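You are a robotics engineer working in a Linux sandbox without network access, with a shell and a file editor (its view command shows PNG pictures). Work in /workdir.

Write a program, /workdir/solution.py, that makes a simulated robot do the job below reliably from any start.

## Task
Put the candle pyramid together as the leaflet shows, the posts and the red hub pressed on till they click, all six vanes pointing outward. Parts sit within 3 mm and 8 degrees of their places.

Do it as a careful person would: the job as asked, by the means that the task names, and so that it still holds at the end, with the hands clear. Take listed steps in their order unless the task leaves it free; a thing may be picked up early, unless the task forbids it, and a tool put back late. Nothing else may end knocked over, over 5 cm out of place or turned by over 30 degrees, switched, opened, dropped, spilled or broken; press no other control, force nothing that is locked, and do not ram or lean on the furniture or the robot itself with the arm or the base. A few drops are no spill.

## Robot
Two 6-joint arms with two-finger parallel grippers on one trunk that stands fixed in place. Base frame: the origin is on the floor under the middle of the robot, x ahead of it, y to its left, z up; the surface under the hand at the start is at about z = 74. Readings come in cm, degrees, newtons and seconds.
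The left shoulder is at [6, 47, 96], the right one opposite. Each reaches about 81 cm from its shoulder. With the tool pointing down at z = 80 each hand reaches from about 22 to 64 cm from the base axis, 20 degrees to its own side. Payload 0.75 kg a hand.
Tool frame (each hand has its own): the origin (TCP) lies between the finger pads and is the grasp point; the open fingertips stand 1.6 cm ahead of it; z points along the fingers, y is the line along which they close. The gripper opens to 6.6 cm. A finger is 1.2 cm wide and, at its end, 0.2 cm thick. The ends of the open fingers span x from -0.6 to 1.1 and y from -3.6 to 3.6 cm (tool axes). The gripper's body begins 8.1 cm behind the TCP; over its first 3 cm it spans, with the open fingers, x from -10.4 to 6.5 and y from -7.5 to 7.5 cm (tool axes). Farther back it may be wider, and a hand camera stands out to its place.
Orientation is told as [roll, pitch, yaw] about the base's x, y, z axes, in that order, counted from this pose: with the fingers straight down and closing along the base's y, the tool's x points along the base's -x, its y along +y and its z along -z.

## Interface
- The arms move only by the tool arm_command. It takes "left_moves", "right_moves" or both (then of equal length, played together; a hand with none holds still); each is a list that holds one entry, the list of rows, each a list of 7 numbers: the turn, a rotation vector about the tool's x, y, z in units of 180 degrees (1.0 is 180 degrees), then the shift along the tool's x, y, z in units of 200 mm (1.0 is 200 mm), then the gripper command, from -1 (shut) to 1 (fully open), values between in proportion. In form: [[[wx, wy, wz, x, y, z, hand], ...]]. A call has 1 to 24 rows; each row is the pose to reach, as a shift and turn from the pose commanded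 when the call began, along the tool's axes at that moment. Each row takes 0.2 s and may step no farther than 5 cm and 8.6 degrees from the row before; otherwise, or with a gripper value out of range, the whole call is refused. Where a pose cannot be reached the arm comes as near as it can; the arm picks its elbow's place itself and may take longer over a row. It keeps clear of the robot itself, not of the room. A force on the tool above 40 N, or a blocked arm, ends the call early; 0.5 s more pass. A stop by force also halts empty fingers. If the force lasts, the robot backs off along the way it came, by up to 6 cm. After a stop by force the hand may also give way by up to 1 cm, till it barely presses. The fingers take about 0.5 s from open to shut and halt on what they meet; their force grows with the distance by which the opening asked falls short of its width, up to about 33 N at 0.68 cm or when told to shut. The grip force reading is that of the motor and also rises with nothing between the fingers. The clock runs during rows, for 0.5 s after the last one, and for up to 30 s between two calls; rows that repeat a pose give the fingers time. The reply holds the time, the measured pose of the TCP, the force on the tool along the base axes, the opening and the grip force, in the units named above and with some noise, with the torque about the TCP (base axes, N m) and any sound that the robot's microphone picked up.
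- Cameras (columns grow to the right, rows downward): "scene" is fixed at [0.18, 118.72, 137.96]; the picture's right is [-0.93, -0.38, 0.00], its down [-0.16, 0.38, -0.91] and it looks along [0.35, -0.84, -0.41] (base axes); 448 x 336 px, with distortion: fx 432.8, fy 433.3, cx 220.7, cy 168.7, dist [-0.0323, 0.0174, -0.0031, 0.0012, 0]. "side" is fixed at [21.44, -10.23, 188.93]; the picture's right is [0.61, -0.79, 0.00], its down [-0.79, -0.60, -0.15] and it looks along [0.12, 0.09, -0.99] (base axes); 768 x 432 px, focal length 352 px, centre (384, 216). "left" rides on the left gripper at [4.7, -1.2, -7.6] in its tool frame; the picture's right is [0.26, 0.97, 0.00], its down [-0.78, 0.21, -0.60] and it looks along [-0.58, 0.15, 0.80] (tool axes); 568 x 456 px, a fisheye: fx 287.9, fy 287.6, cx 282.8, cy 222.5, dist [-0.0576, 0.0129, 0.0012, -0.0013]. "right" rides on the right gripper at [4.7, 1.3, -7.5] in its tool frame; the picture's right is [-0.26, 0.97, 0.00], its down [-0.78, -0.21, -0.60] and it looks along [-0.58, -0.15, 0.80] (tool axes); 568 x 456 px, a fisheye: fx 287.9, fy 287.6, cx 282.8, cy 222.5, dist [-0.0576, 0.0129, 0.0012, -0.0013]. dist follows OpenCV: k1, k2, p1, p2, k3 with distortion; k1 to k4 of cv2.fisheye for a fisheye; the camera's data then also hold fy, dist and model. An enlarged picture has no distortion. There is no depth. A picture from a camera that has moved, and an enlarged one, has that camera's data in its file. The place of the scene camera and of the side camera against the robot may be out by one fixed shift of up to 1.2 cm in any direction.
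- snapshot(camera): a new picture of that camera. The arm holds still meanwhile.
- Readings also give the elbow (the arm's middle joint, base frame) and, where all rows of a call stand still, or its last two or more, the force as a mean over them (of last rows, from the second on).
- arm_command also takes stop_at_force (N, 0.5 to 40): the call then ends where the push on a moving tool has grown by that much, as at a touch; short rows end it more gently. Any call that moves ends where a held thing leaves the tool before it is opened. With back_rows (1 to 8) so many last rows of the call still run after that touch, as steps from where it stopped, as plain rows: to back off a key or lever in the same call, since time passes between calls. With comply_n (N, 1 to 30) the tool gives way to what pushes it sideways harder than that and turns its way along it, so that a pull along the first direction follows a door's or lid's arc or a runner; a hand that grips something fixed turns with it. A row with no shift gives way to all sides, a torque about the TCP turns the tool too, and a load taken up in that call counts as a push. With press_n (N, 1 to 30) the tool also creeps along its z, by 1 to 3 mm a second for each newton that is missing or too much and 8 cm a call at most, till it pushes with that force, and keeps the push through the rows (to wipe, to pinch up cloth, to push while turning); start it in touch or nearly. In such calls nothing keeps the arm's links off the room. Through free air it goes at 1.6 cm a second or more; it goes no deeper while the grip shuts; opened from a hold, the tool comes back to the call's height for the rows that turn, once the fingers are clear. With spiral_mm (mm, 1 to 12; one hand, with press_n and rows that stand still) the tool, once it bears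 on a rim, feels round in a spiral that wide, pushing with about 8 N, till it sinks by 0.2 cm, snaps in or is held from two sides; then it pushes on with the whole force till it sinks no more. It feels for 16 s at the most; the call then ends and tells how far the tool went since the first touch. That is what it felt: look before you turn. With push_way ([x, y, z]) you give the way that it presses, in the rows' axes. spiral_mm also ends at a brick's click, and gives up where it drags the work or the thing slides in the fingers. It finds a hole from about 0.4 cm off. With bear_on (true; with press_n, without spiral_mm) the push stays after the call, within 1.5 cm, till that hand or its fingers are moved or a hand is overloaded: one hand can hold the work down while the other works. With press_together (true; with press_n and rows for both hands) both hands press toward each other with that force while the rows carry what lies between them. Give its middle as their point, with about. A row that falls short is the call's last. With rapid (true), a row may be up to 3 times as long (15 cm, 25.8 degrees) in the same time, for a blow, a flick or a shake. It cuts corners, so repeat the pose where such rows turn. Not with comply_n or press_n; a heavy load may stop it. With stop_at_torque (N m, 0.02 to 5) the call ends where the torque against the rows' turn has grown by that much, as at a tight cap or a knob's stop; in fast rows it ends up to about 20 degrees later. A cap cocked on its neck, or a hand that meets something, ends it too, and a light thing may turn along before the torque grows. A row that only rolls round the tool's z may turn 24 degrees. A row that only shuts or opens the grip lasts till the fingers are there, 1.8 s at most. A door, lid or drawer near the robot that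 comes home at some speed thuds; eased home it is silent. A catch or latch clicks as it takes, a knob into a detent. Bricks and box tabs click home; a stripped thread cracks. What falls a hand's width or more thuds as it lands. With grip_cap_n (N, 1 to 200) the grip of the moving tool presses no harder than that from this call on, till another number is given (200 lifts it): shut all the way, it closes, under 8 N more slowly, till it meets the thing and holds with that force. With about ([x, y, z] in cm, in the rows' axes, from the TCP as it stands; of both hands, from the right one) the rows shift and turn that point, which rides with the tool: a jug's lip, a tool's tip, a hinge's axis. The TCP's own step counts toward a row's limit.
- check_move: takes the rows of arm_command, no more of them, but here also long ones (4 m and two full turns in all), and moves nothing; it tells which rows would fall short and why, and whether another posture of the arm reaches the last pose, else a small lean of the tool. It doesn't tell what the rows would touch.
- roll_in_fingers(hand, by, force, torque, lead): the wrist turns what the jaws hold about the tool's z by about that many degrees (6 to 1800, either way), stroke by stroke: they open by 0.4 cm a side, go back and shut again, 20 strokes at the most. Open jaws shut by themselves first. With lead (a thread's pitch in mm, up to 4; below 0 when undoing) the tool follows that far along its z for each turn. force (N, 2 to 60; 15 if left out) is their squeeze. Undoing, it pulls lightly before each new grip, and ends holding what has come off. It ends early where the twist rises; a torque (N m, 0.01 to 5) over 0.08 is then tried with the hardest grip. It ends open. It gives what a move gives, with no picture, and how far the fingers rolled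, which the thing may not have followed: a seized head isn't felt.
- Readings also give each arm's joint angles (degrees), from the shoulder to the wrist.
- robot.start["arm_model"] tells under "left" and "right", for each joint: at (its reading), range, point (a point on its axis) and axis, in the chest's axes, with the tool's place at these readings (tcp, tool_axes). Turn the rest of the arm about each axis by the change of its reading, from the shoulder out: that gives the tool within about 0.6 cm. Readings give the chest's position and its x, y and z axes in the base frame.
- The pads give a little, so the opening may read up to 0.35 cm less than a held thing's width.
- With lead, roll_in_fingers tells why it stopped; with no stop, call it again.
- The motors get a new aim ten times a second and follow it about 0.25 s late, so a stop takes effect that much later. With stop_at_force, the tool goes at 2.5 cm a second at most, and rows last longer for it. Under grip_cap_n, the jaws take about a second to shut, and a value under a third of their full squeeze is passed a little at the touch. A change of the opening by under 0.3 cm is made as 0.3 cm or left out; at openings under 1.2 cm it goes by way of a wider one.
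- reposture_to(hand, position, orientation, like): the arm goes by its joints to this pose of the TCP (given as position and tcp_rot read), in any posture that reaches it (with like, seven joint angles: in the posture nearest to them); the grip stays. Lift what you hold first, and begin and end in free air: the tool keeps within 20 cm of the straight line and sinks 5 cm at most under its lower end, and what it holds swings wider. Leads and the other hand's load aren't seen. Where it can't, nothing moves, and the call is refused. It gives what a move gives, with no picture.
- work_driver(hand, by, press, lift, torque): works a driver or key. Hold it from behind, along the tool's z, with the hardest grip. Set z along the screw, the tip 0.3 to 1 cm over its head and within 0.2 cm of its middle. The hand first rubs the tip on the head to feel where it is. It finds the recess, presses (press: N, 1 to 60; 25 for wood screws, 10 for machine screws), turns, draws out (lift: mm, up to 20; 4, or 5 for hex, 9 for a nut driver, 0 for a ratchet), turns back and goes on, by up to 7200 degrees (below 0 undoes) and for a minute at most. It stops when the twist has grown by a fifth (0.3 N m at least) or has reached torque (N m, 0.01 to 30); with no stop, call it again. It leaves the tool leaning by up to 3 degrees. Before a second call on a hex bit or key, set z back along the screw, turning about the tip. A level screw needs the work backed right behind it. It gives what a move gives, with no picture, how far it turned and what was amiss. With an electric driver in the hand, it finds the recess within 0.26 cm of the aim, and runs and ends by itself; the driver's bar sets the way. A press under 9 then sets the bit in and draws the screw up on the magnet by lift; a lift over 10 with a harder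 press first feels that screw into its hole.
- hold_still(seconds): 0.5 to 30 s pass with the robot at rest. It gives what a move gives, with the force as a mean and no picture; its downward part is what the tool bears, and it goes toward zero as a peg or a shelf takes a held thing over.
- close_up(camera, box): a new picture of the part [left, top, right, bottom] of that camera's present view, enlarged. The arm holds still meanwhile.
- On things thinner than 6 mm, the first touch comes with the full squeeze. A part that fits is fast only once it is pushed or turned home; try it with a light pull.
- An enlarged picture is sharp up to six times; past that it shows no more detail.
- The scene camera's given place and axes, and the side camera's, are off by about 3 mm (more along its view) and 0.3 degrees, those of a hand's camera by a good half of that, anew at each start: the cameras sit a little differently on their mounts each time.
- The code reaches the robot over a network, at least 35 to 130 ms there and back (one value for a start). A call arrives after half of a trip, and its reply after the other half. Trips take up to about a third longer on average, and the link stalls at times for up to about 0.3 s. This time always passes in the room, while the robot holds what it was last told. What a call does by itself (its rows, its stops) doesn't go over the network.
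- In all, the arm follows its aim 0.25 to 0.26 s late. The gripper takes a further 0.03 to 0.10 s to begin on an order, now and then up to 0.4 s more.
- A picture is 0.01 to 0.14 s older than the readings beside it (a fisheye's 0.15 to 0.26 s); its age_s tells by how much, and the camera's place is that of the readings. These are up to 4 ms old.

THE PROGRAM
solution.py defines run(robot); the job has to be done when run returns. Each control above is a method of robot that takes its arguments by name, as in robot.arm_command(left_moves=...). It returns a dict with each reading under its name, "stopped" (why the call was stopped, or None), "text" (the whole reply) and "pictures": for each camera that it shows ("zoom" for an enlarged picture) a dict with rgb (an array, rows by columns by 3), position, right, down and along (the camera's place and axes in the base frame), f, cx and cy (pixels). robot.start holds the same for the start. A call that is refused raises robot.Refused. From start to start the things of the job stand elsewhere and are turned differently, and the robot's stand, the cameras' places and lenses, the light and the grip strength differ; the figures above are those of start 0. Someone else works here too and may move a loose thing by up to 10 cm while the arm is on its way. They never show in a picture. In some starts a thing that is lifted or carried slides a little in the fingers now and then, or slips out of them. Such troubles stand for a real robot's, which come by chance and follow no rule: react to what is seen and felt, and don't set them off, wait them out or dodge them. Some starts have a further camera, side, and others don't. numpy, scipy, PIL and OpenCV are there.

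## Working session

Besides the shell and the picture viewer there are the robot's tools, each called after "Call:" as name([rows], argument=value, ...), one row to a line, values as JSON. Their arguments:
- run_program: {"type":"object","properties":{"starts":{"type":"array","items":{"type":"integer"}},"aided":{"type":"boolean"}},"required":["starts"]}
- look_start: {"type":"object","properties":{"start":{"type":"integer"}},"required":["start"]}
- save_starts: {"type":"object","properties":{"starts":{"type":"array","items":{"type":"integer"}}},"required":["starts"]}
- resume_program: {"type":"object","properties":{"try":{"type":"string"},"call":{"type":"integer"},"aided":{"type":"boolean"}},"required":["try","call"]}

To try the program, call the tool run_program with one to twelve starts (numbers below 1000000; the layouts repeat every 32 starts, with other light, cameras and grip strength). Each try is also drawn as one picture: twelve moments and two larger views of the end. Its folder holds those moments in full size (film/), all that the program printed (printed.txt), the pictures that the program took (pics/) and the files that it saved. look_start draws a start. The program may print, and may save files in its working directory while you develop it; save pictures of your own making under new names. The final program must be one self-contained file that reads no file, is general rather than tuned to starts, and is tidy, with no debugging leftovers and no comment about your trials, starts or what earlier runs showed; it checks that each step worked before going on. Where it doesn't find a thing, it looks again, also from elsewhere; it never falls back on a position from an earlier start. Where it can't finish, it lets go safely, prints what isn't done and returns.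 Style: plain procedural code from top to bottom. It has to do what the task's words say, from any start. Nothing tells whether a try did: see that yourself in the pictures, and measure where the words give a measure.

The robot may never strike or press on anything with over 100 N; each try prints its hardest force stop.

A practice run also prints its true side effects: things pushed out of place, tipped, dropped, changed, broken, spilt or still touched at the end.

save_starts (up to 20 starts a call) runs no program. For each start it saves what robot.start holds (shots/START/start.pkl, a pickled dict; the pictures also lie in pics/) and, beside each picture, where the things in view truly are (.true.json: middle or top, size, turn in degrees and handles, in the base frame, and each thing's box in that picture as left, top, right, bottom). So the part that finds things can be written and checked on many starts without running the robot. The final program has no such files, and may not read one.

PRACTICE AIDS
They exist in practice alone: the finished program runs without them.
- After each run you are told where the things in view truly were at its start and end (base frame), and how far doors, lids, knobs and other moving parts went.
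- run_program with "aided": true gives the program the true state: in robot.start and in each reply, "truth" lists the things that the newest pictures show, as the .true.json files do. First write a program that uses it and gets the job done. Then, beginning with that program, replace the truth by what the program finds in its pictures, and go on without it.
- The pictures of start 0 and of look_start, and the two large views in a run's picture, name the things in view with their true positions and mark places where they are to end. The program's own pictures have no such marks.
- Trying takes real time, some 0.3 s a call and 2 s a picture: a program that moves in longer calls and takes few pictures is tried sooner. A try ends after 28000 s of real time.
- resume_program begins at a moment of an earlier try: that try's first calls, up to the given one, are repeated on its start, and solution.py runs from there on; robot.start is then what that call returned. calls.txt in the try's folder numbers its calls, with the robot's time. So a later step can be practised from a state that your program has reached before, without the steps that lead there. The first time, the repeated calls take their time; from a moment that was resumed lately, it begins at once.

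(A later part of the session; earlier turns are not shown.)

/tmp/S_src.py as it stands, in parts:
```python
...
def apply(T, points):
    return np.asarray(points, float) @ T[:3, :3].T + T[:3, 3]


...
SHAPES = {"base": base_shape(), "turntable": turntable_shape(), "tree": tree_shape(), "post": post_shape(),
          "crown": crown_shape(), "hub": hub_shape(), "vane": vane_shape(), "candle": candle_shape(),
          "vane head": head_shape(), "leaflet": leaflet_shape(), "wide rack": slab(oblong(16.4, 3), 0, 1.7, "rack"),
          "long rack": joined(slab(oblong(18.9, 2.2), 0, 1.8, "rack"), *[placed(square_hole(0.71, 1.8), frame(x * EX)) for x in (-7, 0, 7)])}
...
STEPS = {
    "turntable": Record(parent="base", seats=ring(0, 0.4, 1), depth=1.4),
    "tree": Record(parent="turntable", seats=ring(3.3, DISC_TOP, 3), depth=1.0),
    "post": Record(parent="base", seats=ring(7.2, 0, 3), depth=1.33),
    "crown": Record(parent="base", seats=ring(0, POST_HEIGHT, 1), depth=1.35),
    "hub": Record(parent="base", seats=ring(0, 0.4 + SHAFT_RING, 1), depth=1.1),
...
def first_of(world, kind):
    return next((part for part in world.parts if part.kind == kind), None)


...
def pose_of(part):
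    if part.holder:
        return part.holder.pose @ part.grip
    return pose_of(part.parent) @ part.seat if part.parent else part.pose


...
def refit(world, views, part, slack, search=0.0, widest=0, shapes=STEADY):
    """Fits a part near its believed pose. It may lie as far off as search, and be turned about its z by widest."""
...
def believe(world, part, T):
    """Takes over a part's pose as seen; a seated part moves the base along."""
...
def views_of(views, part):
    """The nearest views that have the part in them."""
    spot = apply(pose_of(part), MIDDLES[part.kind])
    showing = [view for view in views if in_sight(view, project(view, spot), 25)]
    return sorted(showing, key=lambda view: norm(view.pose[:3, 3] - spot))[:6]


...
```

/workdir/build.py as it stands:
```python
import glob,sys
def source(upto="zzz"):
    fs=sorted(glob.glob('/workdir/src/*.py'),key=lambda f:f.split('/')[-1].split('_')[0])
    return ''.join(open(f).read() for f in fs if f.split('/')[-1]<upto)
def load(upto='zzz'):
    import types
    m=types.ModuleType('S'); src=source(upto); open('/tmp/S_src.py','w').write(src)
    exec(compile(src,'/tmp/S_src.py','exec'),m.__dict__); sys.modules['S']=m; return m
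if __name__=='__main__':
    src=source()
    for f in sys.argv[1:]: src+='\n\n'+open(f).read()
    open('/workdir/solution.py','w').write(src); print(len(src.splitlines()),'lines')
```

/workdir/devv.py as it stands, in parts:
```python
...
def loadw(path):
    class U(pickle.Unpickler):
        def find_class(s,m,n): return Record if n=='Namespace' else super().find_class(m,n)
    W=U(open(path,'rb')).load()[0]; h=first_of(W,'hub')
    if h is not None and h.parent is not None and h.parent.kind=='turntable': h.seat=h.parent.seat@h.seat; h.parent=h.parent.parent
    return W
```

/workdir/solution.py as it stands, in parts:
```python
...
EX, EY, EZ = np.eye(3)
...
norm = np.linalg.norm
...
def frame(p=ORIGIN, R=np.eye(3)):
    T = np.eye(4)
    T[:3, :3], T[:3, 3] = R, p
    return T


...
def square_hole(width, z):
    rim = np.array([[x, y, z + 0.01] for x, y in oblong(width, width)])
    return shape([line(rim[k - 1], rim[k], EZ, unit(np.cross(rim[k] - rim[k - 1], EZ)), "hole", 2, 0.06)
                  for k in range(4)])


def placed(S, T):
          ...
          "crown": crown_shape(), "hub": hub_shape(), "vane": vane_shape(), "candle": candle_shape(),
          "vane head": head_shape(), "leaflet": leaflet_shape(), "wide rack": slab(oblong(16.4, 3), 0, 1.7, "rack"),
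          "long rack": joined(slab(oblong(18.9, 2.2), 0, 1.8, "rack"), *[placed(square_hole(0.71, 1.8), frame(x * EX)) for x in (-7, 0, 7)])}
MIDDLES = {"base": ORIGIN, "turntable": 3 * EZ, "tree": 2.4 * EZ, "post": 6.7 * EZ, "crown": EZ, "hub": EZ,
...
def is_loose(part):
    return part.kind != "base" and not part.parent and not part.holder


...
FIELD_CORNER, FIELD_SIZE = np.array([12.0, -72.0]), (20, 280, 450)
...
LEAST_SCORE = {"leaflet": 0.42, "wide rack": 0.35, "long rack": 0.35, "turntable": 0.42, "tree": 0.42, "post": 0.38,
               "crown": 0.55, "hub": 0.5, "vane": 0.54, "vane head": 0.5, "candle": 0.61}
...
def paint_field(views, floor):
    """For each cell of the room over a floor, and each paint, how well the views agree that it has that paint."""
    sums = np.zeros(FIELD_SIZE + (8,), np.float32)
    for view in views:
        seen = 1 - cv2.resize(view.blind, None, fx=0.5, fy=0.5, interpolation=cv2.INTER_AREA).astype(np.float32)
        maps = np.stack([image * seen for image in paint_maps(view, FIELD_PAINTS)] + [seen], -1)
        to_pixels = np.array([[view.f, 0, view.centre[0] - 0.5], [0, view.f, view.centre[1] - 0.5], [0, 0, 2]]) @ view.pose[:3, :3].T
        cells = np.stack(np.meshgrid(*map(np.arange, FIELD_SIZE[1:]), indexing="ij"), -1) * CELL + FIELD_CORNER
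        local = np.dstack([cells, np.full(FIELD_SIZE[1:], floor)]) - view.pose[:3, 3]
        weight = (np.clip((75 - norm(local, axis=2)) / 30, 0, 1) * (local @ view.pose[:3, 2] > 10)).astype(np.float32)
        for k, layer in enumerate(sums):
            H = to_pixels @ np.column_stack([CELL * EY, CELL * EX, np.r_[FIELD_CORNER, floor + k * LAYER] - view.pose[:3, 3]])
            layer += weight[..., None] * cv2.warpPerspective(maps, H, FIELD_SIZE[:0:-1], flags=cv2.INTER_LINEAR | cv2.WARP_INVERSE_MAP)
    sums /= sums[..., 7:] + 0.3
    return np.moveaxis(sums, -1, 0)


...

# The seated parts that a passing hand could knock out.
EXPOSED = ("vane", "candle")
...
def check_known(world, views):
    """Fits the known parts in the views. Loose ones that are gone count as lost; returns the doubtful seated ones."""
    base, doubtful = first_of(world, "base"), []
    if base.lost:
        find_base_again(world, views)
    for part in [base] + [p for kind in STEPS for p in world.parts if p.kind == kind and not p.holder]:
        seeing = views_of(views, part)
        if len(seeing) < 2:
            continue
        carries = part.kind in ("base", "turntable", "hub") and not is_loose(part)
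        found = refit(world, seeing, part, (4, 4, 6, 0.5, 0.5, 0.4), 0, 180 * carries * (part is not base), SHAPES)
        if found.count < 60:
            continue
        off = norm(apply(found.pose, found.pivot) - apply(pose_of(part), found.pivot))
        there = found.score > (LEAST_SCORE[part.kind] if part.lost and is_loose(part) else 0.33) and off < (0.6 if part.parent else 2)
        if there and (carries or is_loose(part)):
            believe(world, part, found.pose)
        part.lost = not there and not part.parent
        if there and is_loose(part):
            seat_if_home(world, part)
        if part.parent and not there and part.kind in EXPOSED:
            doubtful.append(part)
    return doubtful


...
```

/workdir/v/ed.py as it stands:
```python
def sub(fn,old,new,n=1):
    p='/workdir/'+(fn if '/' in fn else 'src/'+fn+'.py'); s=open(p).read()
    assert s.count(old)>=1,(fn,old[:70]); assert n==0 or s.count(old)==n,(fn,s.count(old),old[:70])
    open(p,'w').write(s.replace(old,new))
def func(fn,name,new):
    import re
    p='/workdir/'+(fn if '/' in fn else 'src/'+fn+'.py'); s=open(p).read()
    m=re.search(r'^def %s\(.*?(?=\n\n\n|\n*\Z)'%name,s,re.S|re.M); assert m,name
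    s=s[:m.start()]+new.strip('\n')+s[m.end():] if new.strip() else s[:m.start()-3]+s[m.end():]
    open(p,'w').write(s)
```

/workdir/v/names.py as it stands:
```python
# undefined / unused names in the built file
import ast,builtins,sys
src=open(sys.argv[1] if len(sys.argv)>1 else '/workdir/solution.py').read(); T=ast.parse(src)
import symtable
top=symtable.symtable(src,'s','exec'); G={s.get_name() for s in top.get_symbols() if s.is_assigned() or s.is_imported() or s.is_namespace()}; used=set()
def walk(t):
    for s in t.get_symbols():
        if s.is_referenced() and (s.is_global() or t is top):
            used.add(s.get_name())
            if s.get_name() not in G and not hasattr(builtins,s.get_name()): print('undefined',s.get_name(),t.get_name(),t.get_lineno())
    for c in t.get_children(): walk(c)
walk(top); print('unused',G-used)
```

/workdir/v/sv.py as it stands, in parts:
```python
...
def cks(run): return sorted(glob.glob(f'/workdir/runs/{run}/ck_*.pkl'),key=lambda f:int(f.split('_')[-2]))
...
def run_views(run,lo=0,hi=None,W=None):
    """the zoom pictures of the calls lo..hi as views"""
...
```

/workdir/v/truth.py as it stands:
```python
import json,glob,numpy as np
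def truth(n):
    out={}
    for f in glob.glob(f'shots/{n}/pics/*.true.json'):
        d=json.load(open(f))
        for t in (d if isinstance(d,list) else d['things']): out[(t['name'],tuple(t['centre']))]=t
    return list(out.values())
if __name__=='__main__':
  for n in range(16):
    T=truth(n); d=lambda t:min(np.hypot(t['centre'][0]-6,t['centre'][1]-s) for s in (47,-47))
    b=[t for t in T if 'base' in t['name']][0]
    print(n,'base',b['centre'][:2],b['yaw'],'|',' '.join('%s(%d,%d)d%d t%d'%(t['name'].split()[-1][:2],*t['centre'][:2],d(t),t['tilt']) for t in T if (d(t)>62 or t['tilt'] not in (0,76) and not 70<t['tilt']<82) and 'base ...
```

View /workdir/runs/057_start164/film.png

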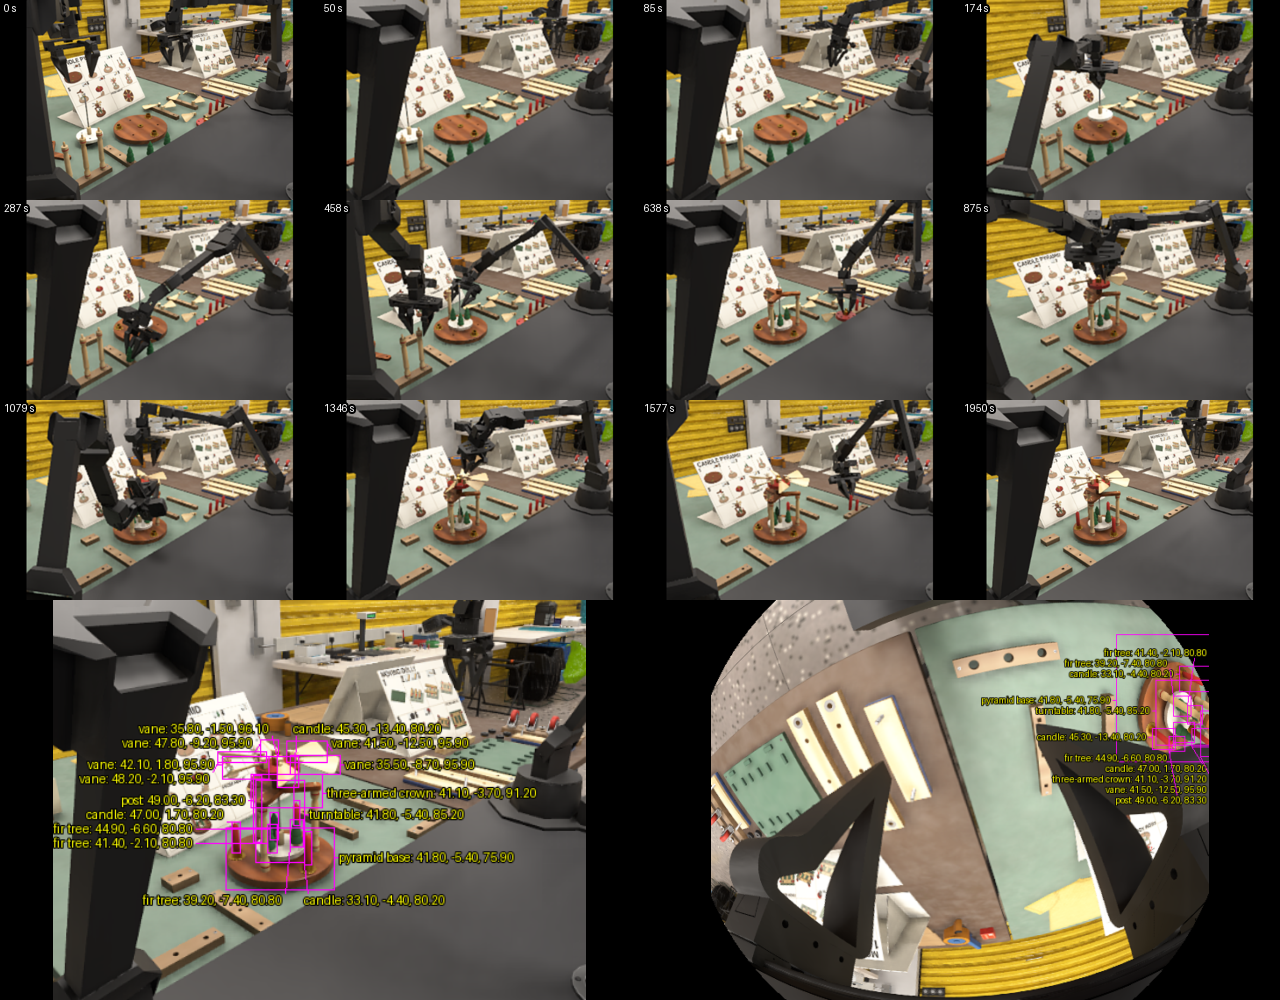

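```bash
cd /workdir && grep -n 'sits_well\|amiss vane' runs/057_start164/log.txt | grep -i vane | cut -c1-170; echo; W=170 v/L 057_start191 905 990; cat src/l_place.py
```

```text
195:[409 718s]   d98 amiss vane 0.84/243 0.85/99 [ 2. -6.] h 63 lean 3.4
196:[413 722s]   d99 amiss vane 0.85/230 0.83/92 [ 5. -9.] h 8 lean 3.6
197:[416 727s]   d100 amiss vane 0.78/303 0.84/162 [ 28. -13.] h 7 lean 2.9
198:[416 727s] sits_well vane True (2s)
210:[439 769s]   d108 amiss vane 0.80/231 0.76/122 [-8.  8.] h 65 lean 0.3
211:[443 773s]   d109 amiss vane 0.82/219 0.75/117 [-12.  13.] h 17 lean 0.8
212:[446 778s]   d110 amiss vane 0.72/317 0.74/146 [ 3. -3.] h 5 lean 3.4
213:[446 778s] sits_well vane True (2s)
239:[502 879s]   d124 amiss vane 0.72/228 0.55/106 [-20.  24.] h 66 lean 2.3
240:[506 883s]   d125 amiss vane 0.75/212 0.74/108 [-18.  16.] h 6 lean 1.5
241:[509 888s]   d126 amiss vane 0.65/320 0.76/166 [  7. -10.] h 3 lean 2.8
242:[509 888s] sits_well vane True (2s)
254:[532 930s]   d134 amiss vane 0.67/289 0.84/91 [ 5. -2.] h 36 lean 0.6
255:[536 934s]   d135 amiss vane 0.68/281 0.84/78 [11. -8.] h 3 lean 1.8
256:[539 938s]   d136 amiss vane 0.65/317 0.79/189 [13.  2.] h 2 lean 2.9
257:[539 938s] sits_well vane True (3s)
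333:[652 1156s]   d174 amiss vane 0.73/263 0.79/112 [15. 13.] h 149 lean 2.0
335:[660 1163s]   d177 amiss vane 0.72/258 0.79/111 [10.  8.] h 146 lean 0.6
337:[671 1174s]   d180 amiss vane 0.72/268 0.78/112 [20. 15.] h 151 lean 1.9
339:[682 1185s]   d183 amiss vane 0.73/258 0.81/108 [9. 8.] h 143 lean 2.2
341:[692 1195s]   d186 amiss vane 0.70/260 0.83/106 [28. 28.] h 148 lean 1.5
366:[758 1324s]   d199 amiss vane 0.64/283 0.72/109 [-0. -1.] h 55 lean 3.0
367:[762 1328s]   d200 amiss vane 0.64/276 0.68/93 [-4. 10.] h 4 lean 1.8
368:[765 1333s]   d201 amiss vane 0.62/313 0.75/142 [ 2. -2.] h 2 lean 2.6
369:[765 1333s] sits_well vane True (2s)
394:[813 1435s]   d215 amiss vane 0.61/291 0.72/54 [11. -1.] h 119 lean 1.1
396:[825 1447s]   d218 amiss vane 0.59/290 0.47/77 [10. 19.] h 24 lean 3.4
397:[829 1451s]   d219 amiss vane 0.60/280 0.49/67 [17. 27.] h 3 lean 2.5
398:[832 1456s]   d220 amiss vane 0.61/280 0.73/167 [35. 39.] h 3 lean 2.9
399:[832 1456s] sits_well vane True (2s)

[905 1760s]   d212 amiss NOT SEEN candle 0.74/382 0.68/18
[907 1762s]   d213 seat candle 1 0.73/392 [-13.  -6. 226.] [2.3 1.3 0. ]
[913 1769s]   d214 amiss NOT SEEN candle 0.74/382 0.67/15
[915 1771s]   d215 seat candle 1 0.72/395 [-16.   4. 239.] [1.6 1.2 0. ]
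[923 1780s]   d216 amiss NOT SEEN candle 0.74/377 0.60/10
[925 1783s]   d217 seat candle 1 0.71/396 [  1. -10. 251.] [1.  0.3 0. ]
[932 1791s]   d218 amiss NOT SEEN candle 0.74/390 0.71/14
[934 1793s]   d219 seat candle 1 0.73/398 [ -7.  -4. 225.] [-1.   0.2  0. ]
[940 1800s]   d220 amiss NOT SEEN candle 0.74/386 0.65/16
[942 1804s] place candle False open [2.48, 1.1] clicks 4 (149s)
[943 1804s]   d221 fit candle r 0.67 n19 turn [-4.3 -3.5 -0.1] shift [ 0.1  -0.15  0.07] 0.1s
[943 1804s] next_way == candle cost 1.7 place by 0 tilt 39 (1s)
[945 1806s]   d222 seat candle 1 0.69/420 [ 26.  -7. 375.] [-3.7 -2.8 -0. ]
[947 1808s]   d223 seat candle 1 0.72/398 [  8. -13. 274.] [-0.9 -0.5 -0. ]
[953 1815s]   d224 amiss NOT SEEN candle 0.73/386 0.74/20
[955 1817s]   d225 seat candle 1 0.73/389 [ -4. -17. 225.] [-2.5 -1.1 -0. ]
[960 1823s]   d226 amiss candle 0.72/383 0.77/21 [2. 4.] h 147 lean 5.0
[962 1825s]   d227 seat candle 1 0.71/369 [ -6.  -1. 242.] [-2.1 -1.3 -0. ]
[967 1830s]   d228 amiss candle 0.72/375 0.77/21 [-2. 10.] h 154 lean 3.4
[969 1832s]   d229 seat candle 1 0.72/355 [  9.   1. 231.] [-1.  -1.1 -0. ]
[974 1838s]   d230 amiss candle 0.72/363 0.77/22 [-2.  9.] h 146 lean 3.6
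[976 1840s]   d231 seat candle 1 0.71/353 [  6.  -7. 248.] [-1.4 -1.2 -0. ]
[981 1845s]   d232 amiss candle 0.74/353 0.66/21 [-11.  14.] h 156 lean 1.9
[983 1850s] place candle False open [2.48, 1.08] clicks 4 (120s)
[984 1850s]   d233 fit candle r 0.67 n23 turn [-1.4 -0.8 -0.1] shift [ 0.01 -0.03  0.03] 0.0s
[984 1850s] next_way == candle cost 2.3 place by 0 tilt 55 (0s)
[986 1856s]   d234 seat candle 1 0.71/328 [-23.  31. 364.] [0.5 0.2 0. ]
[988 1859s]   d235 seat candle 1 0.74/343 [ -1.   4. 239.] [0.8 0.4 0. ]


# ---------------------------------------------------------- putting a part in

GONE = Record(aside=ORIGIN, height=np.inf, lean=np.inf)


def look_at_seat(world, arm, part):
    return look(arm, np.vstack([corners_of(carrier_of(world, part.kind)),
                                apply(pose_of(part), [ORIGIN, 1.5 * MIDDLES[part.kind]])]), 20)


def see_seat(world, part, seat, arms, widest):
    """Sees a held part and its seat together. Returns the pose that it is to take as its hand reckons, or None."""
    mark, slack = carrier_of(world, part.kind), (0.8, 0.8, 6, 0.5, 0.5, 0.4)
    views = [look_at_seat(world, arm, part) for arm in arms]
    fits = (refit(world, [view], mark, slack, 2.0, widest * (mark.kind != "base")) for view in views[::-1])
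    found = next((found for found in fits if found.sure), None)
    if not found:
        mark.lost = True
        return None
    believe(world, mark, found.pose)
    below, above = guess_for(world, views, mark, slack), guess_for(world, views, part, HOLD_SLACK)
    fit(views, [below, above], view_slack=(1, 1, 1, 0.3, 0.3, 0.3))
    if above.score < 0.2:
        return None
    part.grip = inv(part.holder.pose) @ above.pose
    return motion_of(part.kind, above.pose, below.pose @ seat) @ above.pose


def see_amiss(world, part, seat, arms):
    """Sees how a part lies in its seat, since under load the hand is not where it reads.

    Returns its pose, how far its tip is off, less what a wrong depth in the picture explains, and its lean;
    or GONE if the seat is plain to see and the part is not; or None if the pictures tell nothing."""
    mark, tip, verdict = carrier_of(world, part.kind), tip_of(part.kind), None
    for arm in arms[::-1]:
        views = [look_at_seat(world, arm, part)]
        below = refit(world, views, mark, (3, 3, 6, 1, 1, 1), 2.0, 30 * (mark.kind != "base" and not part.holder))
        if below.score > 0.45 and not part.holder:
            believe(world, mark, below.pose)
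        above = refit(world, views, part, HOLD_SLACK if part.holder is arm else (5, 5, 5, 0.6, 0.6, 0.6), 1.2)
        if below.sure and above.sure:
            goal = motion_of(part.kind, above.pose, below.pose @ seat) @ above.pose
            off, sight = apply(above.pose, tip) - apply(goal, tip), unit(goal[:3, 3] - views[0].pose[:3, 3])
            height = off[2] - sight[2] * (off[:2] @ sight[:2]) / (sight[:2] @ sight[:2] + 0.3)
            return Record(pose=above.pose, aside=off * [1, 1, 0], height=height, lean=norm(turn_of(inv(goal) @ above.pose)))
        if below.score > 0.45 and above.count > 40:
            verdict = GONE
    return verdict


def tip_of(kind):
    """The point of a part that enters first."""
    return -STEPS[kind].depth * EZ * (kind not in ("crown", "hub", "candle"))


def step_to(part, goal, height, free=True):
    """Steers the part's tip, or the crown's three holes, to a height over its place. Returns the most that is then amiss."""
    tips = np.array([seat[:3, 3] for seat in STEPS["post"].seats] if part.kind == "crown" else [tip_of(part.kind)])
    aims = apply(goal, tips + height * EZ)
    steer(part.holder, apply(pose_of(part), tips), aims - apply(pose_of(part), tips), free)
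    miss = apply(pose_of(part), tips) - aims
    return Record(aside=norm(miss[:, :2], axis=1).max(), height=miss[:, 2].max())


def lower_in(part, goal):
    """Brings the tip close over its hole, and then half a centimetre into it.

    The crown only goes onto the points of its pins and slides down by itself: in the hand it would lever the posts out."""
    depth = STEPS[part.kind].depth
    for height in (depth + 0.5, depth + 0.25):
        miss = step_to(part, goal, height)
    for _ in range(4):
        if miss.aside > (0.05 if part.kind in ("vane", "hub") else 0.08) or miss.height > 0.2:
            miss = step_to(part, goal, depth + 0.15)
    step_to(part, goal, depth - 0.15, False)
    if part.kind != "crown" and 0.05 < step_to(part, goal, depth - 0.55, False).height < 0.45:
        step_to(part, goal, depth - 0.8, False)


def has_entered(kind, seen):
    if kind == "crown":
        return norm(seen.aside) < 0.16 and seen.lean < 1.6
    return norm(seen.aside) < 0.8 and seen.height < STEPS[kind].depth - 0.35


def hover(part, goal, height, free=True):
    return glide(part.holder, goal @ frame(height * EZ) @ inv(part.grip), 0.7, free=free)


def watch_seat(world, arm, part, seat):
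    """Takes a hand's camera to where it sees the part go in."""
    depth = STEPS[part.kind].depth
    around_tip = [polar(0.9, a, z) for a in (0, 120, 240) for z in (depth + 0.1, depth + 0.8)] + tip_of(part.kind)
    points = apply(pose_of(carrier_of(world, part.kind)) @ seat, around_tip)
    return watch(world, arm, points, 15 if part.kind == "hub" else 28, shown=[part])


def sink(world, part, seat, goal, arms):
    """Takes a part that has entered down to its seat. Returns False if it is seen to be stuck on the way."""
    for height in (0.25, 0.05) if part.kind in CLICKING else (0.2, -0.05, -0.25):
        step_to(part, goal, height, False)
    seen = part.kind not in CLICKING and see_amiss(world, part, seat, arms)
    return not seen or seen.height < 0.33


def enter(world, part, seat, arms):
    """Tries till the part is seen to be in its hole. Returns the pose that it is to take, or None."""
    kind, depth = part.kind, STEPS[part.kind].depth
    for attempt in range(5):
        goal = see_seat(world, part, seat, arms, 180 if attempt == 0 else 10)
        if goal is not None and attempt == 0:
            goal = None if hover(part, goal, HOVER[kind]) else see_seat(world, part, seat, arms, 0)
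        if goal is not None and kind == "crown":
            for height in np.arange(pose_of(part)[2, 3] - goal[2, 3] - 0.5, 2.3, -0.5):
                step_to(part, goal, height)
            goal = see_seat(world, part, seat, arms, 0)
        if goal is None:
            return None
        lower_in(part, goal)
        seen = see_amiss(world, part, seat, arms)
        if seen and has_entered(kind, seen) and (kind == "crown" or sink(world, part, seat, goal, arms)):
            return goal
        if part.holder.opening < EMPTY or hover(part, goal, depth + 1.1, False):
            return None
    return None


def press_home(world, part, arm, arms):
    """Pushes harder and harder till something is heard. Returns whether the part bore the hardest push in silence.

    The hub is kept in the middle by sight: a shaft that leans on the crown would lever the posts out."""
    start, clicks, aside, point = arm.q, arm.clicks, np.zeros(3), arm.pose[:3, 3]
    foot, play = np.r_[pose_of(part)[:2, 3], point[2]] if part.kind in CLICKING else point, PLAY * (part.kind == "post")
    for force in range(5, 30, 3):
        ended = push_down(arm, start, foot, force, play, aside) or arm.clicks != clicks or norm(arm.pose[:3, 3] - point) > 2.5
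        if ended:
            break
        seen = part.kind == "hub" and see_amiss(world, part, STEPS["hub"].seats[0], arms)
        if seen:
            aside = np.clip(aside - seen.aside, -1.0, 1.0)
    push_down(arm, np.where(play, start, arm.q), foot, 0)
    return not ended and arm.clicks == clicks


def place(world, part, way):
    """Puts the held part in, presses it home, lets go and checks how it sits."""
    arm, kind = part.holder, part.kind
    make_way(world, arm, way.stance.q)
    above = (nearest_posture(arm, shifted(way.stance.pose, (HOVER[kind] + more) * EZ), way.stance.q) for more in (1.3, 0))
    if not go(world, arm, next(q for q in above if q is not None)):
        return False
    if kind == "post":
        set_fingers(arm, 0, 2)
    helper, clicks = other_arm(world, arm), arm.clicks
    arms = [arm, helper] if watch_seat(world, helper, part, way.seat) else [arm]
    goal = enter(world, part, way.seat, arms)
    if goal is None:
        if arm.pose[2, 3] < way.stance.pose[2, 3] + HOVER[kind]:
            glide(arm, shifted(arm.pose, HOVER[kind] * EZ), 0.7, free=False)
        return False
    silent = [press_home(world, part, arm, arms) for _ in range(2) if kind in CLICKING and arm.clicks <= clicks]
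    # A hub that twice bears the hardest push is home: its click came between two calls.
    arm.clicks += kind == "hub" and silent == [True, True]
    part.pressed = int(arm.clicks > clicks)
    part.parent, part.holder, arm.load = carrier_of(world, kind), None, None
    part.seat = way.seat @ spin(turn_of(inv(pose_of(part.parent) @ way.seat) @ goal)[2] * (kind in ROUND) * EZ)
    let_go(arm)
    return part.pressed or sits_well(world, part, arms)


def is_home(kind, aside, height, lean):
    """Whether a part sits in its seat; one that has to click may still lack its last push."""
    return aside < 0.9 and height < (0.5 if kind in CLICKING else 0.27) and lean < 12


def sits_well(world, part, arms):
    """Looks at a part that was put in, if need be from elsewhere. One that is seen not to be home counts as loose again."""
    sights = []
    for arm in [None] + free_arms(world, pose_of(part)[:3, 3]):
        if arm is None or watch_seat(world, arm, part, part.seat):
            sights += filter(None, [see_amiss(world, part, part.seat, [arm] if arm else arms)])
            if any(is_home(part.kind, norm(seen.aside), seen.height, seen.lean) for seen in sights):
                return True
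    if sights:
        poses = [seen.pose for seen in sights if seen is not GONE]
        for rider in riders(world, part)[::-1]:
            rider.pose, rider.parent, rider.lost = pose_of(rider), None, True
        part.pose, part.parent, part.lost = poses[-1] if poses else pose_of(part), None, not poses
    return not sights


# ------------------------------------------------- turning the rotor or the base

def arc(part, T, by):
    """The tool's poses as it turns a part about its upright axis."""
    return [nudged(T, np.r_[a * EZ, ORIGIN], pose_of(part)[:3, 3]) for a in np.linspace(0, by, int(abs(by) / 4) + 2)[1:]]


def arc_path(arm, part, q, by):
    path = [q]
    for T in arc(part, links(arm.shoulder, q)[2], by):
        path.append(nearest_posture(arm, T, path[-1]))
        if path[-1] is None or abs(path[-1] - path[-2]).max() > 20 or abs(path[-1][4]) < 10:
            return None
    return path[1:]


def way_round(world, part, by):
    """The hand and the grasp with which to turn a part."""
    room, still = room_of(world), room_of(world, [part] + riders(world, part))
    spots = {"base": [cup @ T for cup in ring(8.8, 0, 3, 60) for T in spins("base")], "turntable": spins("turntable"),
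             "hub": [vane.seat for vane in riders(world, part)]}[part.kind]
    grasps = [turned_grasp(g, spot) for g in HANDLES[part.kind] for spot in spots]
    starts = pose_of(part) @ np.array([g.pose for g in grasps])
    ends = nudged(np.eye(4), np.r_[by * EZ, ORIGIN], pose_of(part)[:3, 3]) @ starts
    best = Record(cost=np.inf)
    for arm in [arm for arm in world.arms.values() if not arm.load]:
        q, costs = easiest_postures(arm.shoulder, starts)
        costs = costs + easiest_postures(arm.shoulder, ends)[1] + [g.cost for g in grasps]
        for k in np.argsort(costs):
            if costs[k] >= best.cost:
                break
            span, path = open_span(grasps[k].width), arc_path(arm, part, q[k], by)
            if path and all(arm_gap(still, arm, step, span) > 0.8 for step in path[::2]):
                cost = costs[k] + stance_cost(room, arm, q[k], span, 0) + stance_cost(still, arm, path[-1], span, 0)
                if cost < best.cost:
                    best = Record(cost=cost, arm=arm, grasp=grasps[k], q=q[k], by=by)
    return best


def swing(world, part, by):
    """Turns the base, the turntable or the hub by that much, or by as much of it as one stroke allows.

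    The hub is driven by a blade between the open fingers: a grip would press the shaft against the crown."""
    slack = 9 * np.sign(by) * (part.kind == "hub")
    ways = [way_round(world, part, stroke + slack) for stroke in {by, *np.clip(by, [-70, -45, -25], [70, 45, 25])}]
    way = min(ways, key=lambda w: w.cost - abs(getattr(w, "by", 0)) / 12)
    if np.isinf(way.cost):
        return False
    arm = way.arm
    if reach_for(world, arm, part, way.grasp, way.q) is None:
        return False
    if not slack:
        set_fingers(arm, 0, 5)
    path = arc_path(arm, part, arm.q, way.by)
    turned_round = arm.opening > EMPTY and path is not None and not follow(arm, path, 1.2, free=False)
    if turned_round:
        turn_in_mind(part, way.by - slack)
    let_go(arm, 0 if slack else 1.4)
    if part.kind == "base":
        watch(world, arm, apply(part.pose, BASE_RIM), 60, (32, 38), [part])
    found = refit(world, [look_at(arm, part)], part, (1, 1, 8, 0.6, 0.6, 0.4), 4.0 if part.kind == "base" else 2.0, 60)
    part.lost = found.score < 0.4
    if not part.lost:
        believe(world, part, found.pose)
    return turned_round
```

```bash
cd /workdir && cat > /tmp/t5.py <<'E'
from sv import *
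for d in sorted(glob.glob('/workdir/runs/057_start*')):
    run=os.path.basename(d); f=cks(run)[-1]; W=loadw(f); call=int(f.split('_')[-2])
    views=run_views(run,call,99999,W); base=first_of(W,'base'); out=[]
    for part in [base]+[p for kind in STEPS for p in W.parts if p.kind==kind]:
        seeing=views_of(views,part)
        if len(seeing)<2 or part.kind in ('tree','post','crown'): continue
        carries=part.kind in ('base','turntable','hub')
        found=refit(W,seeing,part,(4,4,6,0.5,0.5,0.4),0,180*carries*(part is not base),SHAPES)
        off=apply(found.pose,found.pivot)-apply(pose_of(part),found.pivot)
        if carries and found.score>0.33: believe(W,part,found.pose)
        if part.kind in ('vane','candle'): out.append('%s%+3.0f/%+3.0f'%(part.kind[0],100*off[2],100*(found.pose-pose_of(part))[2,3]))
    print(run,len(views),' '.join(out),flush=True)
E
time timeout 200 ./py /tmp/t5.py; W=150 v/L 057_start164 545 640 | grep -v 'fit \|settle'
```

```text
[546 952s]     shut 200 0.13 25.3
[547 955s] pick vane True open [6.58, 0.08] clicks 4 (26s)
[548 955s] next_way == vane cost 4.2 pass by 0 w1.2 (0s)
[558 980s]     shut 200 1.09 25.1
[560 985s] hand_over vane True open [1.09, 1.69] clicks 4 (56s)
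[561 985s] next_way == vane cost 7.9 pass by 0 w0.2 (1s)
[572 1013s]     shut 200 0.1 25.5
[574 1017s] hand_over vane True open [2.49, 0.1] clicks 4 (56s)
[575 1017s] next_way == vane cost 4.6 pass by 0 w1.2 (0s)
[582 1028s]     shut 200 1.11 24.3
[584 1033s] hand_over vane True open [1.11, 1.69] clicks 4 (39s)
[585 1033s] next_way == vane cost 4.4 place by 90 tilt 29 (0s)
[594 1050s] swing hub 90 True (54s)
[595 1050s] next_way == vane cost 3.7 place by 30 tilt 30 (0s)
[604 1064s] swing hub 30 True (54s)
[605 1064s] next_way == vane cost 3.9 place by 30 tilt 29 (0s)
[614 1079s] swing hub 30 True (49s)
[615 1079s] next_way == vane cost 2.6 place by 0 tilt 29 (0s)
[623 1097s]   d162 seat vane 2 0.62/294 [ 20.  41. 313.] [ 0.8 -0.8  8.8]
[623 1097s] place vane False open [1.11, 6.59] clicks 4 (46s)
[624 1097s] next_way == vane cost 5.3 place by 30 tilt 29 (0s)
[624 1097s] go failed right [ 24.85  31.06  63.37  49.87  81.94 -89.41] [ 47.96  25.51  62.09   0.    92.4  -14.9 ]
[624 1097s] swing hub 30 False (5s)
[625 1097s] next_way == vane cost 7.4 place by 30 tilt 29 (0s)
[625 1097s] go failed right [ 24.85  31.06  63.37  49.87  81.94 -89.41] [ 47.96  25.51  62.09   0.    92.4  -14.9 ]
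[625 1097s] swing hub 30 False (5s)
[626 1097s] next_way == vane cost 9.5 place by 30 tilt 30 (0s)
[630 1120s] follow: fell short [-0.07 -2.94 -3.29  0.98 -1.65 -0.41]
[632 1123s] swing hub 30 False (28s)
[633 1123s] next_way == vane cost 11.1 place by 30 tilt 31 (0s)
[636 1132s] follow: fell short [-0.02 -3.53 -2.31  0.98 -2.21 -0.46]
[638 1135s] swing hub 30 False (17s)
[639 1135s] next_way == vane cost 7.6 place by 0 tilt 32 (0s)
Traceback (most recent call last):
  File "/tmp/t5.py", line 6, in <module>
    seeing=views_of(views,part)
  File "/tmp/S_src.py", line 2412, in views_of
    showing = [view for view in views if in_sight(view, project(view, spot), 25)]
                                                        ~~~~~~~^^^^^^^^^^^^
  File "/tmp/S_src.py", line 348, in project
    local = (points - view.pose[:3, 3]) @ view.pose[:3, :3]
                      ^^^^^^^^^
AttributeError: 'Record' object has no attribute 'pose'

real	0m2.471s
user	0m2.220s
sys	0m0.138s
```

```bash
cd /workdir; cat v/sv.py; sed -n 1,104p src/i_see.py
```

```text
from devv import *
from truth import truth
import glob,os
from PIL import Image
class Fake:
    def __init__(s,n): s.start=pickle.load(open(f'/workdir/shots/{n}/start.pkl','rb'))
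def survey_data(n):
    d=sorted(glob.glob(f'/workdir/runs/*_start{n}/views.pkl'))[-1]; W=new_world(Fake(n)); views=[]
    for r,fn in zip(pickle.load(open(d,'rb')),sorted(glob.glob(os.path.dirname(d)+'/pics/*_zoom.png')),strict=True):
        rgb=np.array(Image.open(fn).convert('RGB'))
        v=view_of(dict(rgb=rgb,f=r['f'],cx=r['centre'][0],cy=r['centre'][1]),np.ones(3,np.float32)); v.arm,v.joints,v.opening,v.read=W.arms[r['side']],r['joints'],r['opening'],r['read']; v.close=r['base']; locate(v); views.append(v)
    return W,views
def calibrated(n):
    W,V=survey_data(n); W.tuning,W.base=pickle.load(open('/workdir/v/cal2.pkl','rb'))[n]; W.table=W.base[2,3]-2.4
    for k,a in enumerate(W.arms.values()): a.offsets=W.tuning[12*k:12*k+6]; a.mount=nudged(a.given_mount,W.tuning[12*k+6:12*k+12],a.given_mount[:3,3]); take_reading(a,W.robot.start)
    for v in V:
        locate(v)
        for c in finger_corners(v.opening+0.0): cv2.fillConvexPoly(v.blind,cv2.convexHull(project(v,apply(v.tool,c)).astype(np.int32)),1)
    for a in W.arms.values(): balance_white(a,[v for v in V if v.arm is a])
    return W,V
def mosaic(V,z,res=0.1,x0=20,x1=90,y0=-62,y1=52,far=60):
    X,Y=np.meshgrid(np.arange(x1,x0,-res),np.arange(y1,y0,-res),indexing='ij'); P=np.stack([X,Y,0*X+z],-1); ims=[]
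    for v in V:
        px=project(v,P).astype(np.float32); ok=in_sight(v,px)&(norm(P-v.pose[:3,3],axis=-1)<far)
        im=cv2.remap(v.rgb*v.gains,px,None,cv2.INTER_LINEAR); im[~ok]=np.nan; ims.append(im.astype(np.float16))
    import warnings; warnings.simplefilter('ignore')
    return np.nan_to_num(np.nanmedian(np.array(ims),0)).clip(0,255).astype(np.uint8)[:,:,::-1].copy()
def cks(run): return sorted(glob.glob(f'/workdir/runs/{run}/ck_*.pkl'),key=lambda f:int(f.split('_')[-2]))
def ck(run,call=0): return loadw([f for f in cks(run) if int(f.split('_')[-2])>=call][0])
def run_views(run,lo=0,hi=None,W=None):
    """the zoom pictures of the calls lo..hi as views"""
    import json
    W=W or ck(run); hi=hi or int(cks(run)[0].split('_')[-2]); d=f'/workdir/runs/{run}'
    calls=[int(l.split()[0]) for l in open(d+'/calls.txt') if 'close_up' in l]
    fs=sorted(glob.glob(d+'/pics/*_zoom.png'),key=lambda f:int(os.path.basename(f).split('_')[0])); V=[]
    looks=[json.loads(l) for l in open(d+'/looks.txt')] if os.path.exists(d+'/looks.txt') else None
    sides=['left']*12+['right']*17+['left']*5+(['left']*12+['right']*12)*2
    for k,(c,fn) in enumerate(zip(calls,fs)):
        if not lo<=c<=hi: continue
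        p=json.load(open(fn[:-3]+'json')); C=campose(p); a=W.arms[looks[k][0] if looks else sides[k]]
        q=np.array(looks[k][1]) if looks else easiest_postures(a.shoulder,C@inv(a.given_mount))[0]
        if not np.isfinite(q[0]): print('no IK',run,k); continue
        v=view_of(dict(p,rgb=np.array(Image.open(fn).convert('RGB'))),a.gains); v.arm,v.joints,v.opening,v.read,v.call=a,q,looks[k][2] if looks else 6.6,C@inv(a.given_mount),c
        locate(v); mask_fingers(v); V.append(v)
    return W,V


# ------------------------------------------------------- seeing known parts

SYMMETRY = {"base": 120, "turntable": 120, "crown": 120, "hub": 60}
ROUND = ("turntable", "tree", "post", "hub", "candle")
HOLD_SLACK = (3, 10, 3, 0.4, 0.15, 0.4)
# A seated vane's blade has play, so from near by its head alone tells how the hub stands.
STEADY = {**SHAPES, "vane": shape([SHAPES["vane"].edges[SHAPES["vane"].edges[:, 0] < 1]], [], SHAPES["vane"].pieces)}


def blockers(world, views, shown):
    """The pieces of the hands and of other things that may hide the shown parts from the views."""
    things = [(hand_solid(round(arm.opening, 1)), arm.pose, 2 if any(v.arm is arm for v in views) else None)
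              for arm in world.arms.values()]
    things += [(SOLIDS[p.kind], pose_of(p), None) for p in world.parts if p not in shown]
    target, pieces = corners_of(*shown), [np.zeros((0, SIDES + 4, 4))]
    for body, T, count in things:
        for view in views:
            box, pixels = project(view, target), project(view, apply(T, body.corners))
            if np.all(pixels.max(0) > box.min(0) - 20) and np.all(pixels.min(0) < box.max(0) + 20):
                pieces.append(body.planes[:count] @ inv(T))
                break
    return np.concatenate(pieces)


def corners_of(*parts):
    return np.vstack([apply(pose_of(part), SOLIDS[part.kind].corners) for part in parts])


def look_at(arm, *parts):
    return look(arm, corners_of(*parts), 25)


def best_spin(views, S, T, others, widest):
    """T turned about its z to where the holes, and whatever else is not round, fit best."""
    radial = abs((S.edges[:, :2] * S.edges[:, 3:5]).sum(1)) > 0.02 * norm(S.edges[:, :2], axis=1)
    marks = shape([S.edges[radial]], [S.flanks[norm(S.flanks[:, :2], axis=1) > 1]], S.pieces)
    angles = np.arange(-widest, widest + 1, 10)
    tries = [fit(views, [guess(marks, T @ spin(a * EZ), (0.1, 0.1, 8, 0.03, 0.03, 0.03), ORIGIN, others, T[:3, :3])], (11, 4))
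             for a in angles]
    return tries[np.argmax([(t.agree - 0.4).sum() - abs(a) / 60 for t, a in zip(tries, angles)])].pose


def guess_for(world, views, part, slack, shapes=STEADY):
    """A part in its believed pose, with those that stand on it."""
    standing = [p for p in world.parts if p.parent is part]
    S = joined(SHAPES["vane head" if hangs(part) else part.kind], *[placed(shapes[p.kind], p.seat) for p in standing])
    axes = part.holder.pose[:3, :3] if part.holder else np.eye(3)
    others = blockers(world, views, [part] + standing)
    return guess(S, pose_of(part), slack, MIDDLES[part.kind], others, axes, not is_loose(part))


def restarted(g, T):
    return Record(**{**vars(g), "pose": T, "expected": T})


def refit(world, views, part, slack, search=0.0, widest=0, shapes=STEADY):
    """Fits a part near its believed pose. It may lie as far off as search, and be turned about its z by widest."""
    best = fit(views, [guess_for(world, views, part, slack, shapes)])
    if search:
        start = slide(views[0], best.shape, best.expected, search, best.others)
        if norm(apply(start, best.pivot) - apply(best.pose, best.pivot)) > 0.1:
            found = fit(views, [restarted(best, start)])
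            best = found if found.score > best.score + 0.02 else best
        for twist in world.chance.normal(0, np.minimum(slack, [5, 5, 5, 0.3, 0.3, 0.3]), (8, 6)):
            if best.score < 0.4 and best.count > 20 and not widest:
                found = fit(views, [restarted(best, nudged(start, twist, apply(start, best.pivot)))])
                best = found if found.score > best.score + 0.12 else best
    if widest:
        widest = widest if riders(world, part) else min(widest, SYMMETRY[part.kind] // 2)
        start = best_spin(views, best.shape, best.pose if search else best.expected, best.others, widest)
        if norm(turn_of(inv(start) @ best.pose)) > 2:
            best = fit(views, [restarted(best, start)], (8, 5, 3, 2))
    best.sure = best.score > 0.25 and best.count > 20
    return best


def see_hold(world, arm, views):
    """Measures how the part lies in the fingers, where it may have swung round. Returns how well it was seen."""
    best = refit(world, views, arm.load, HOLD_SLACK, 0.8)
    if best.score < 0.4:
        for swung in (15, -15, 30, -30, 45, -45, 60, -60, 75, -75, 90, -90):
            start = nudged(best.expected, np.r_[swung * arm.pose[:3, 1], ORIGIN], apply(arm.pose, 0.5 * EZ))
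            found = fit(views, [restarted(best, start)])
            if found.score > max(best.score + 0.1, 0.4) and found.count > 40:
                best, found.sure = found, True
    if best.sure:
        arm.load.grip = inv(arm.pose) @ best.pose
    return best.score * best.sure


def believe(world, part, T):
    """Takes over a part's pose as seen; a seated part moves the base along."""
    if part.holder:
        part.grip = inv(part.holder.pose) @ T
    elif is_loose(part):
        part.pose = T
    else:
        base, old = first_of(world, "base"), pose_of(part)
        base.pose = shifted(base.pose, (T - old)[:3, 3] * [1, 1, 0])
        turn_in_mind(part, turn_of(inv(old) @ T)[2] * (part.kind in SYMMETRY))
```

```bash
cd /workdir && sed -i 's/views=run_views(run,call,99999,W);/views=run_views(run,call,99999,W)[1];/' /tmp/t5.py && time timeout 100 ./py /tmp/t5.py; python3 build.py
```

```text
057_start162 9 v -6/ +8 v -6/ +9 v -7/ +9 v -4/ +8 v -2/+11 v -1/+12 c-10/-10 c-14/-14 c-11/-11
057_start163 8 v -8/ +7 v -1/+13 v -5/ +9 v -4/ +9 v -8/ +5 v -0/+17 c-24/-24 c -2/ -2 c-12/-12
057_start164 9 v -8/ +7 v -5/+10 v -7/ +8 v -4/ +7 v+18/+39 v -6/ +7 c-11/-11 c-11/-11 c -4/ -4
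057_start165 9 v -7/ +7 v -4/ +9 v -5/ +7 v -4/ +8 v -9/ +2 v -6/ +7 c-13/-13 c -3/ -3 c -8/ -8
2688 lines
real	1m40.012s
user	1m35.400s
sys	0m2.577s
```

```bash
cd /workdir && cat > /tmp/e.py <<'E'
from ed import *
sub('o_mend','''        off = norm(apply(found.pose, found.pivot) - apply(pose_of(part), found.pivot))
        there = found.score > (LEAST_SCORE[part.kind] if part.lost and is_loose(part) else 0.33) and off < (0.6 if part.parent else 2)
''','''        off = apply(found.pose, found.pivot) - apply(pose_of(part), found.pivot)
        least = LEAST_SCORE[part.kind] if part.lost and is_loose(part) else 0.33
        there = found.score > least and norm(off) < (0.6 if part.parent else 2)
''')
sub('o_mend','''        if part.parent and not there and part.kind in EXPOSED:''','''        if part.parent and part.kind in EXPOSED and (not there or off[2] > 0.12):''')
sub('o_mend','''# The seated parts that a passing hand could knock out.''','''# The seated parts that a passing hand could lift or knock out.''')
sub('d_parts','''"rack"), *[placed(square_hole(0.71, 1.8), frame(x * EX)) for x in (-7, 0, 7)])}''','''"rack"),
                              *[placed(square_hole(0.71, 1.8), frame(x * EX)) for x in (-7, 0, 7)])}''')
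sub('i2_find','''            layer += weight[..., None] * cv2.warpPerspective(maps, H, FIELD_SIZE[:0:-1], flags=cv2.INTER_LINEAR | cv2.WARP_INVERSE_MAP)''','''            warped = cv2.warpPerspective(maps, H, FIELD_SIZE[:0:-1], flags=cv2.INTER_LINEAR | cv2.WARP_INVERSE_MAP)
            layer += weight[..., None] * warped''')
E
./py /tmp/e.py && python3 build.py v/dev.py && python3 v/names.py && cat > /tmp/t6.py <<'E'
from sv import *
run='057_start164'; f=cks(run)[-1]; W=loadw(f); views=run_views(run,int(f.split('_')[-2]),99999,W)[1]
print([(p.kind,pose_of(p)[:3,3].round(1)) for p in check_known(W,views)], [p.kind for p in W.parts if p.lost])
E
timeout 60 ./py /tmp/t6.py; python3 build.py && python3 v/names.py; python3 -c "import ast;ast.parse(open('solution.py').read())"; grep -n 'open(\|pickle\|DBG\|imwrite\|print(' solution.py; head -30 solution.py; tar czf /tmp/bak/src_1752.tgz src v/*.py; cp solution.py /tmp/bak/solution_final.py
```

```text
2842 lines
undefined patch restore 2753
unused {'MEETING_SPOTS', 'run'}
[('vane', array([38.7, -3.4, 95.4]))] []
2691 lines
unused {'run', 'MEETING_SPOTS'}
2615:def move_into_open(world, part):
2634:            move_into_open(world, part)
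2675:            print("The", arm.side, "hand found no room to lay down the", arm.load.kind)
2680:    print("Not done: " + ", ".join(undone) if undone else "The pyramid is put together.")
2690:        print("The base was not found.")
"""Puts the candle pyramid together in the order of its leaflet.

Lengths are in cm, angles in degrees, poses are 4 x 4 matrices.
"""
from functools import lru_cache
from itertools import product

import cv2
import numpy as np
from scipy.linalg import block_diag
from scipy.sparse.csgraph import dijkstra
from scipy.spatial import ConvexHull, cKDTree
from scipy.spatial.transform import Rotation


class Record:
    """A bundle of named values."""

    def __init__(self, **values):
        self.__dict__.update(values)


# ---------------------------------------------------------------- geometry

EX, EY, EZ = np.eye(3)
ORIGIN = np.zeros(3)
inv = np.linalg.inv
norm = np.linalg.norm
```

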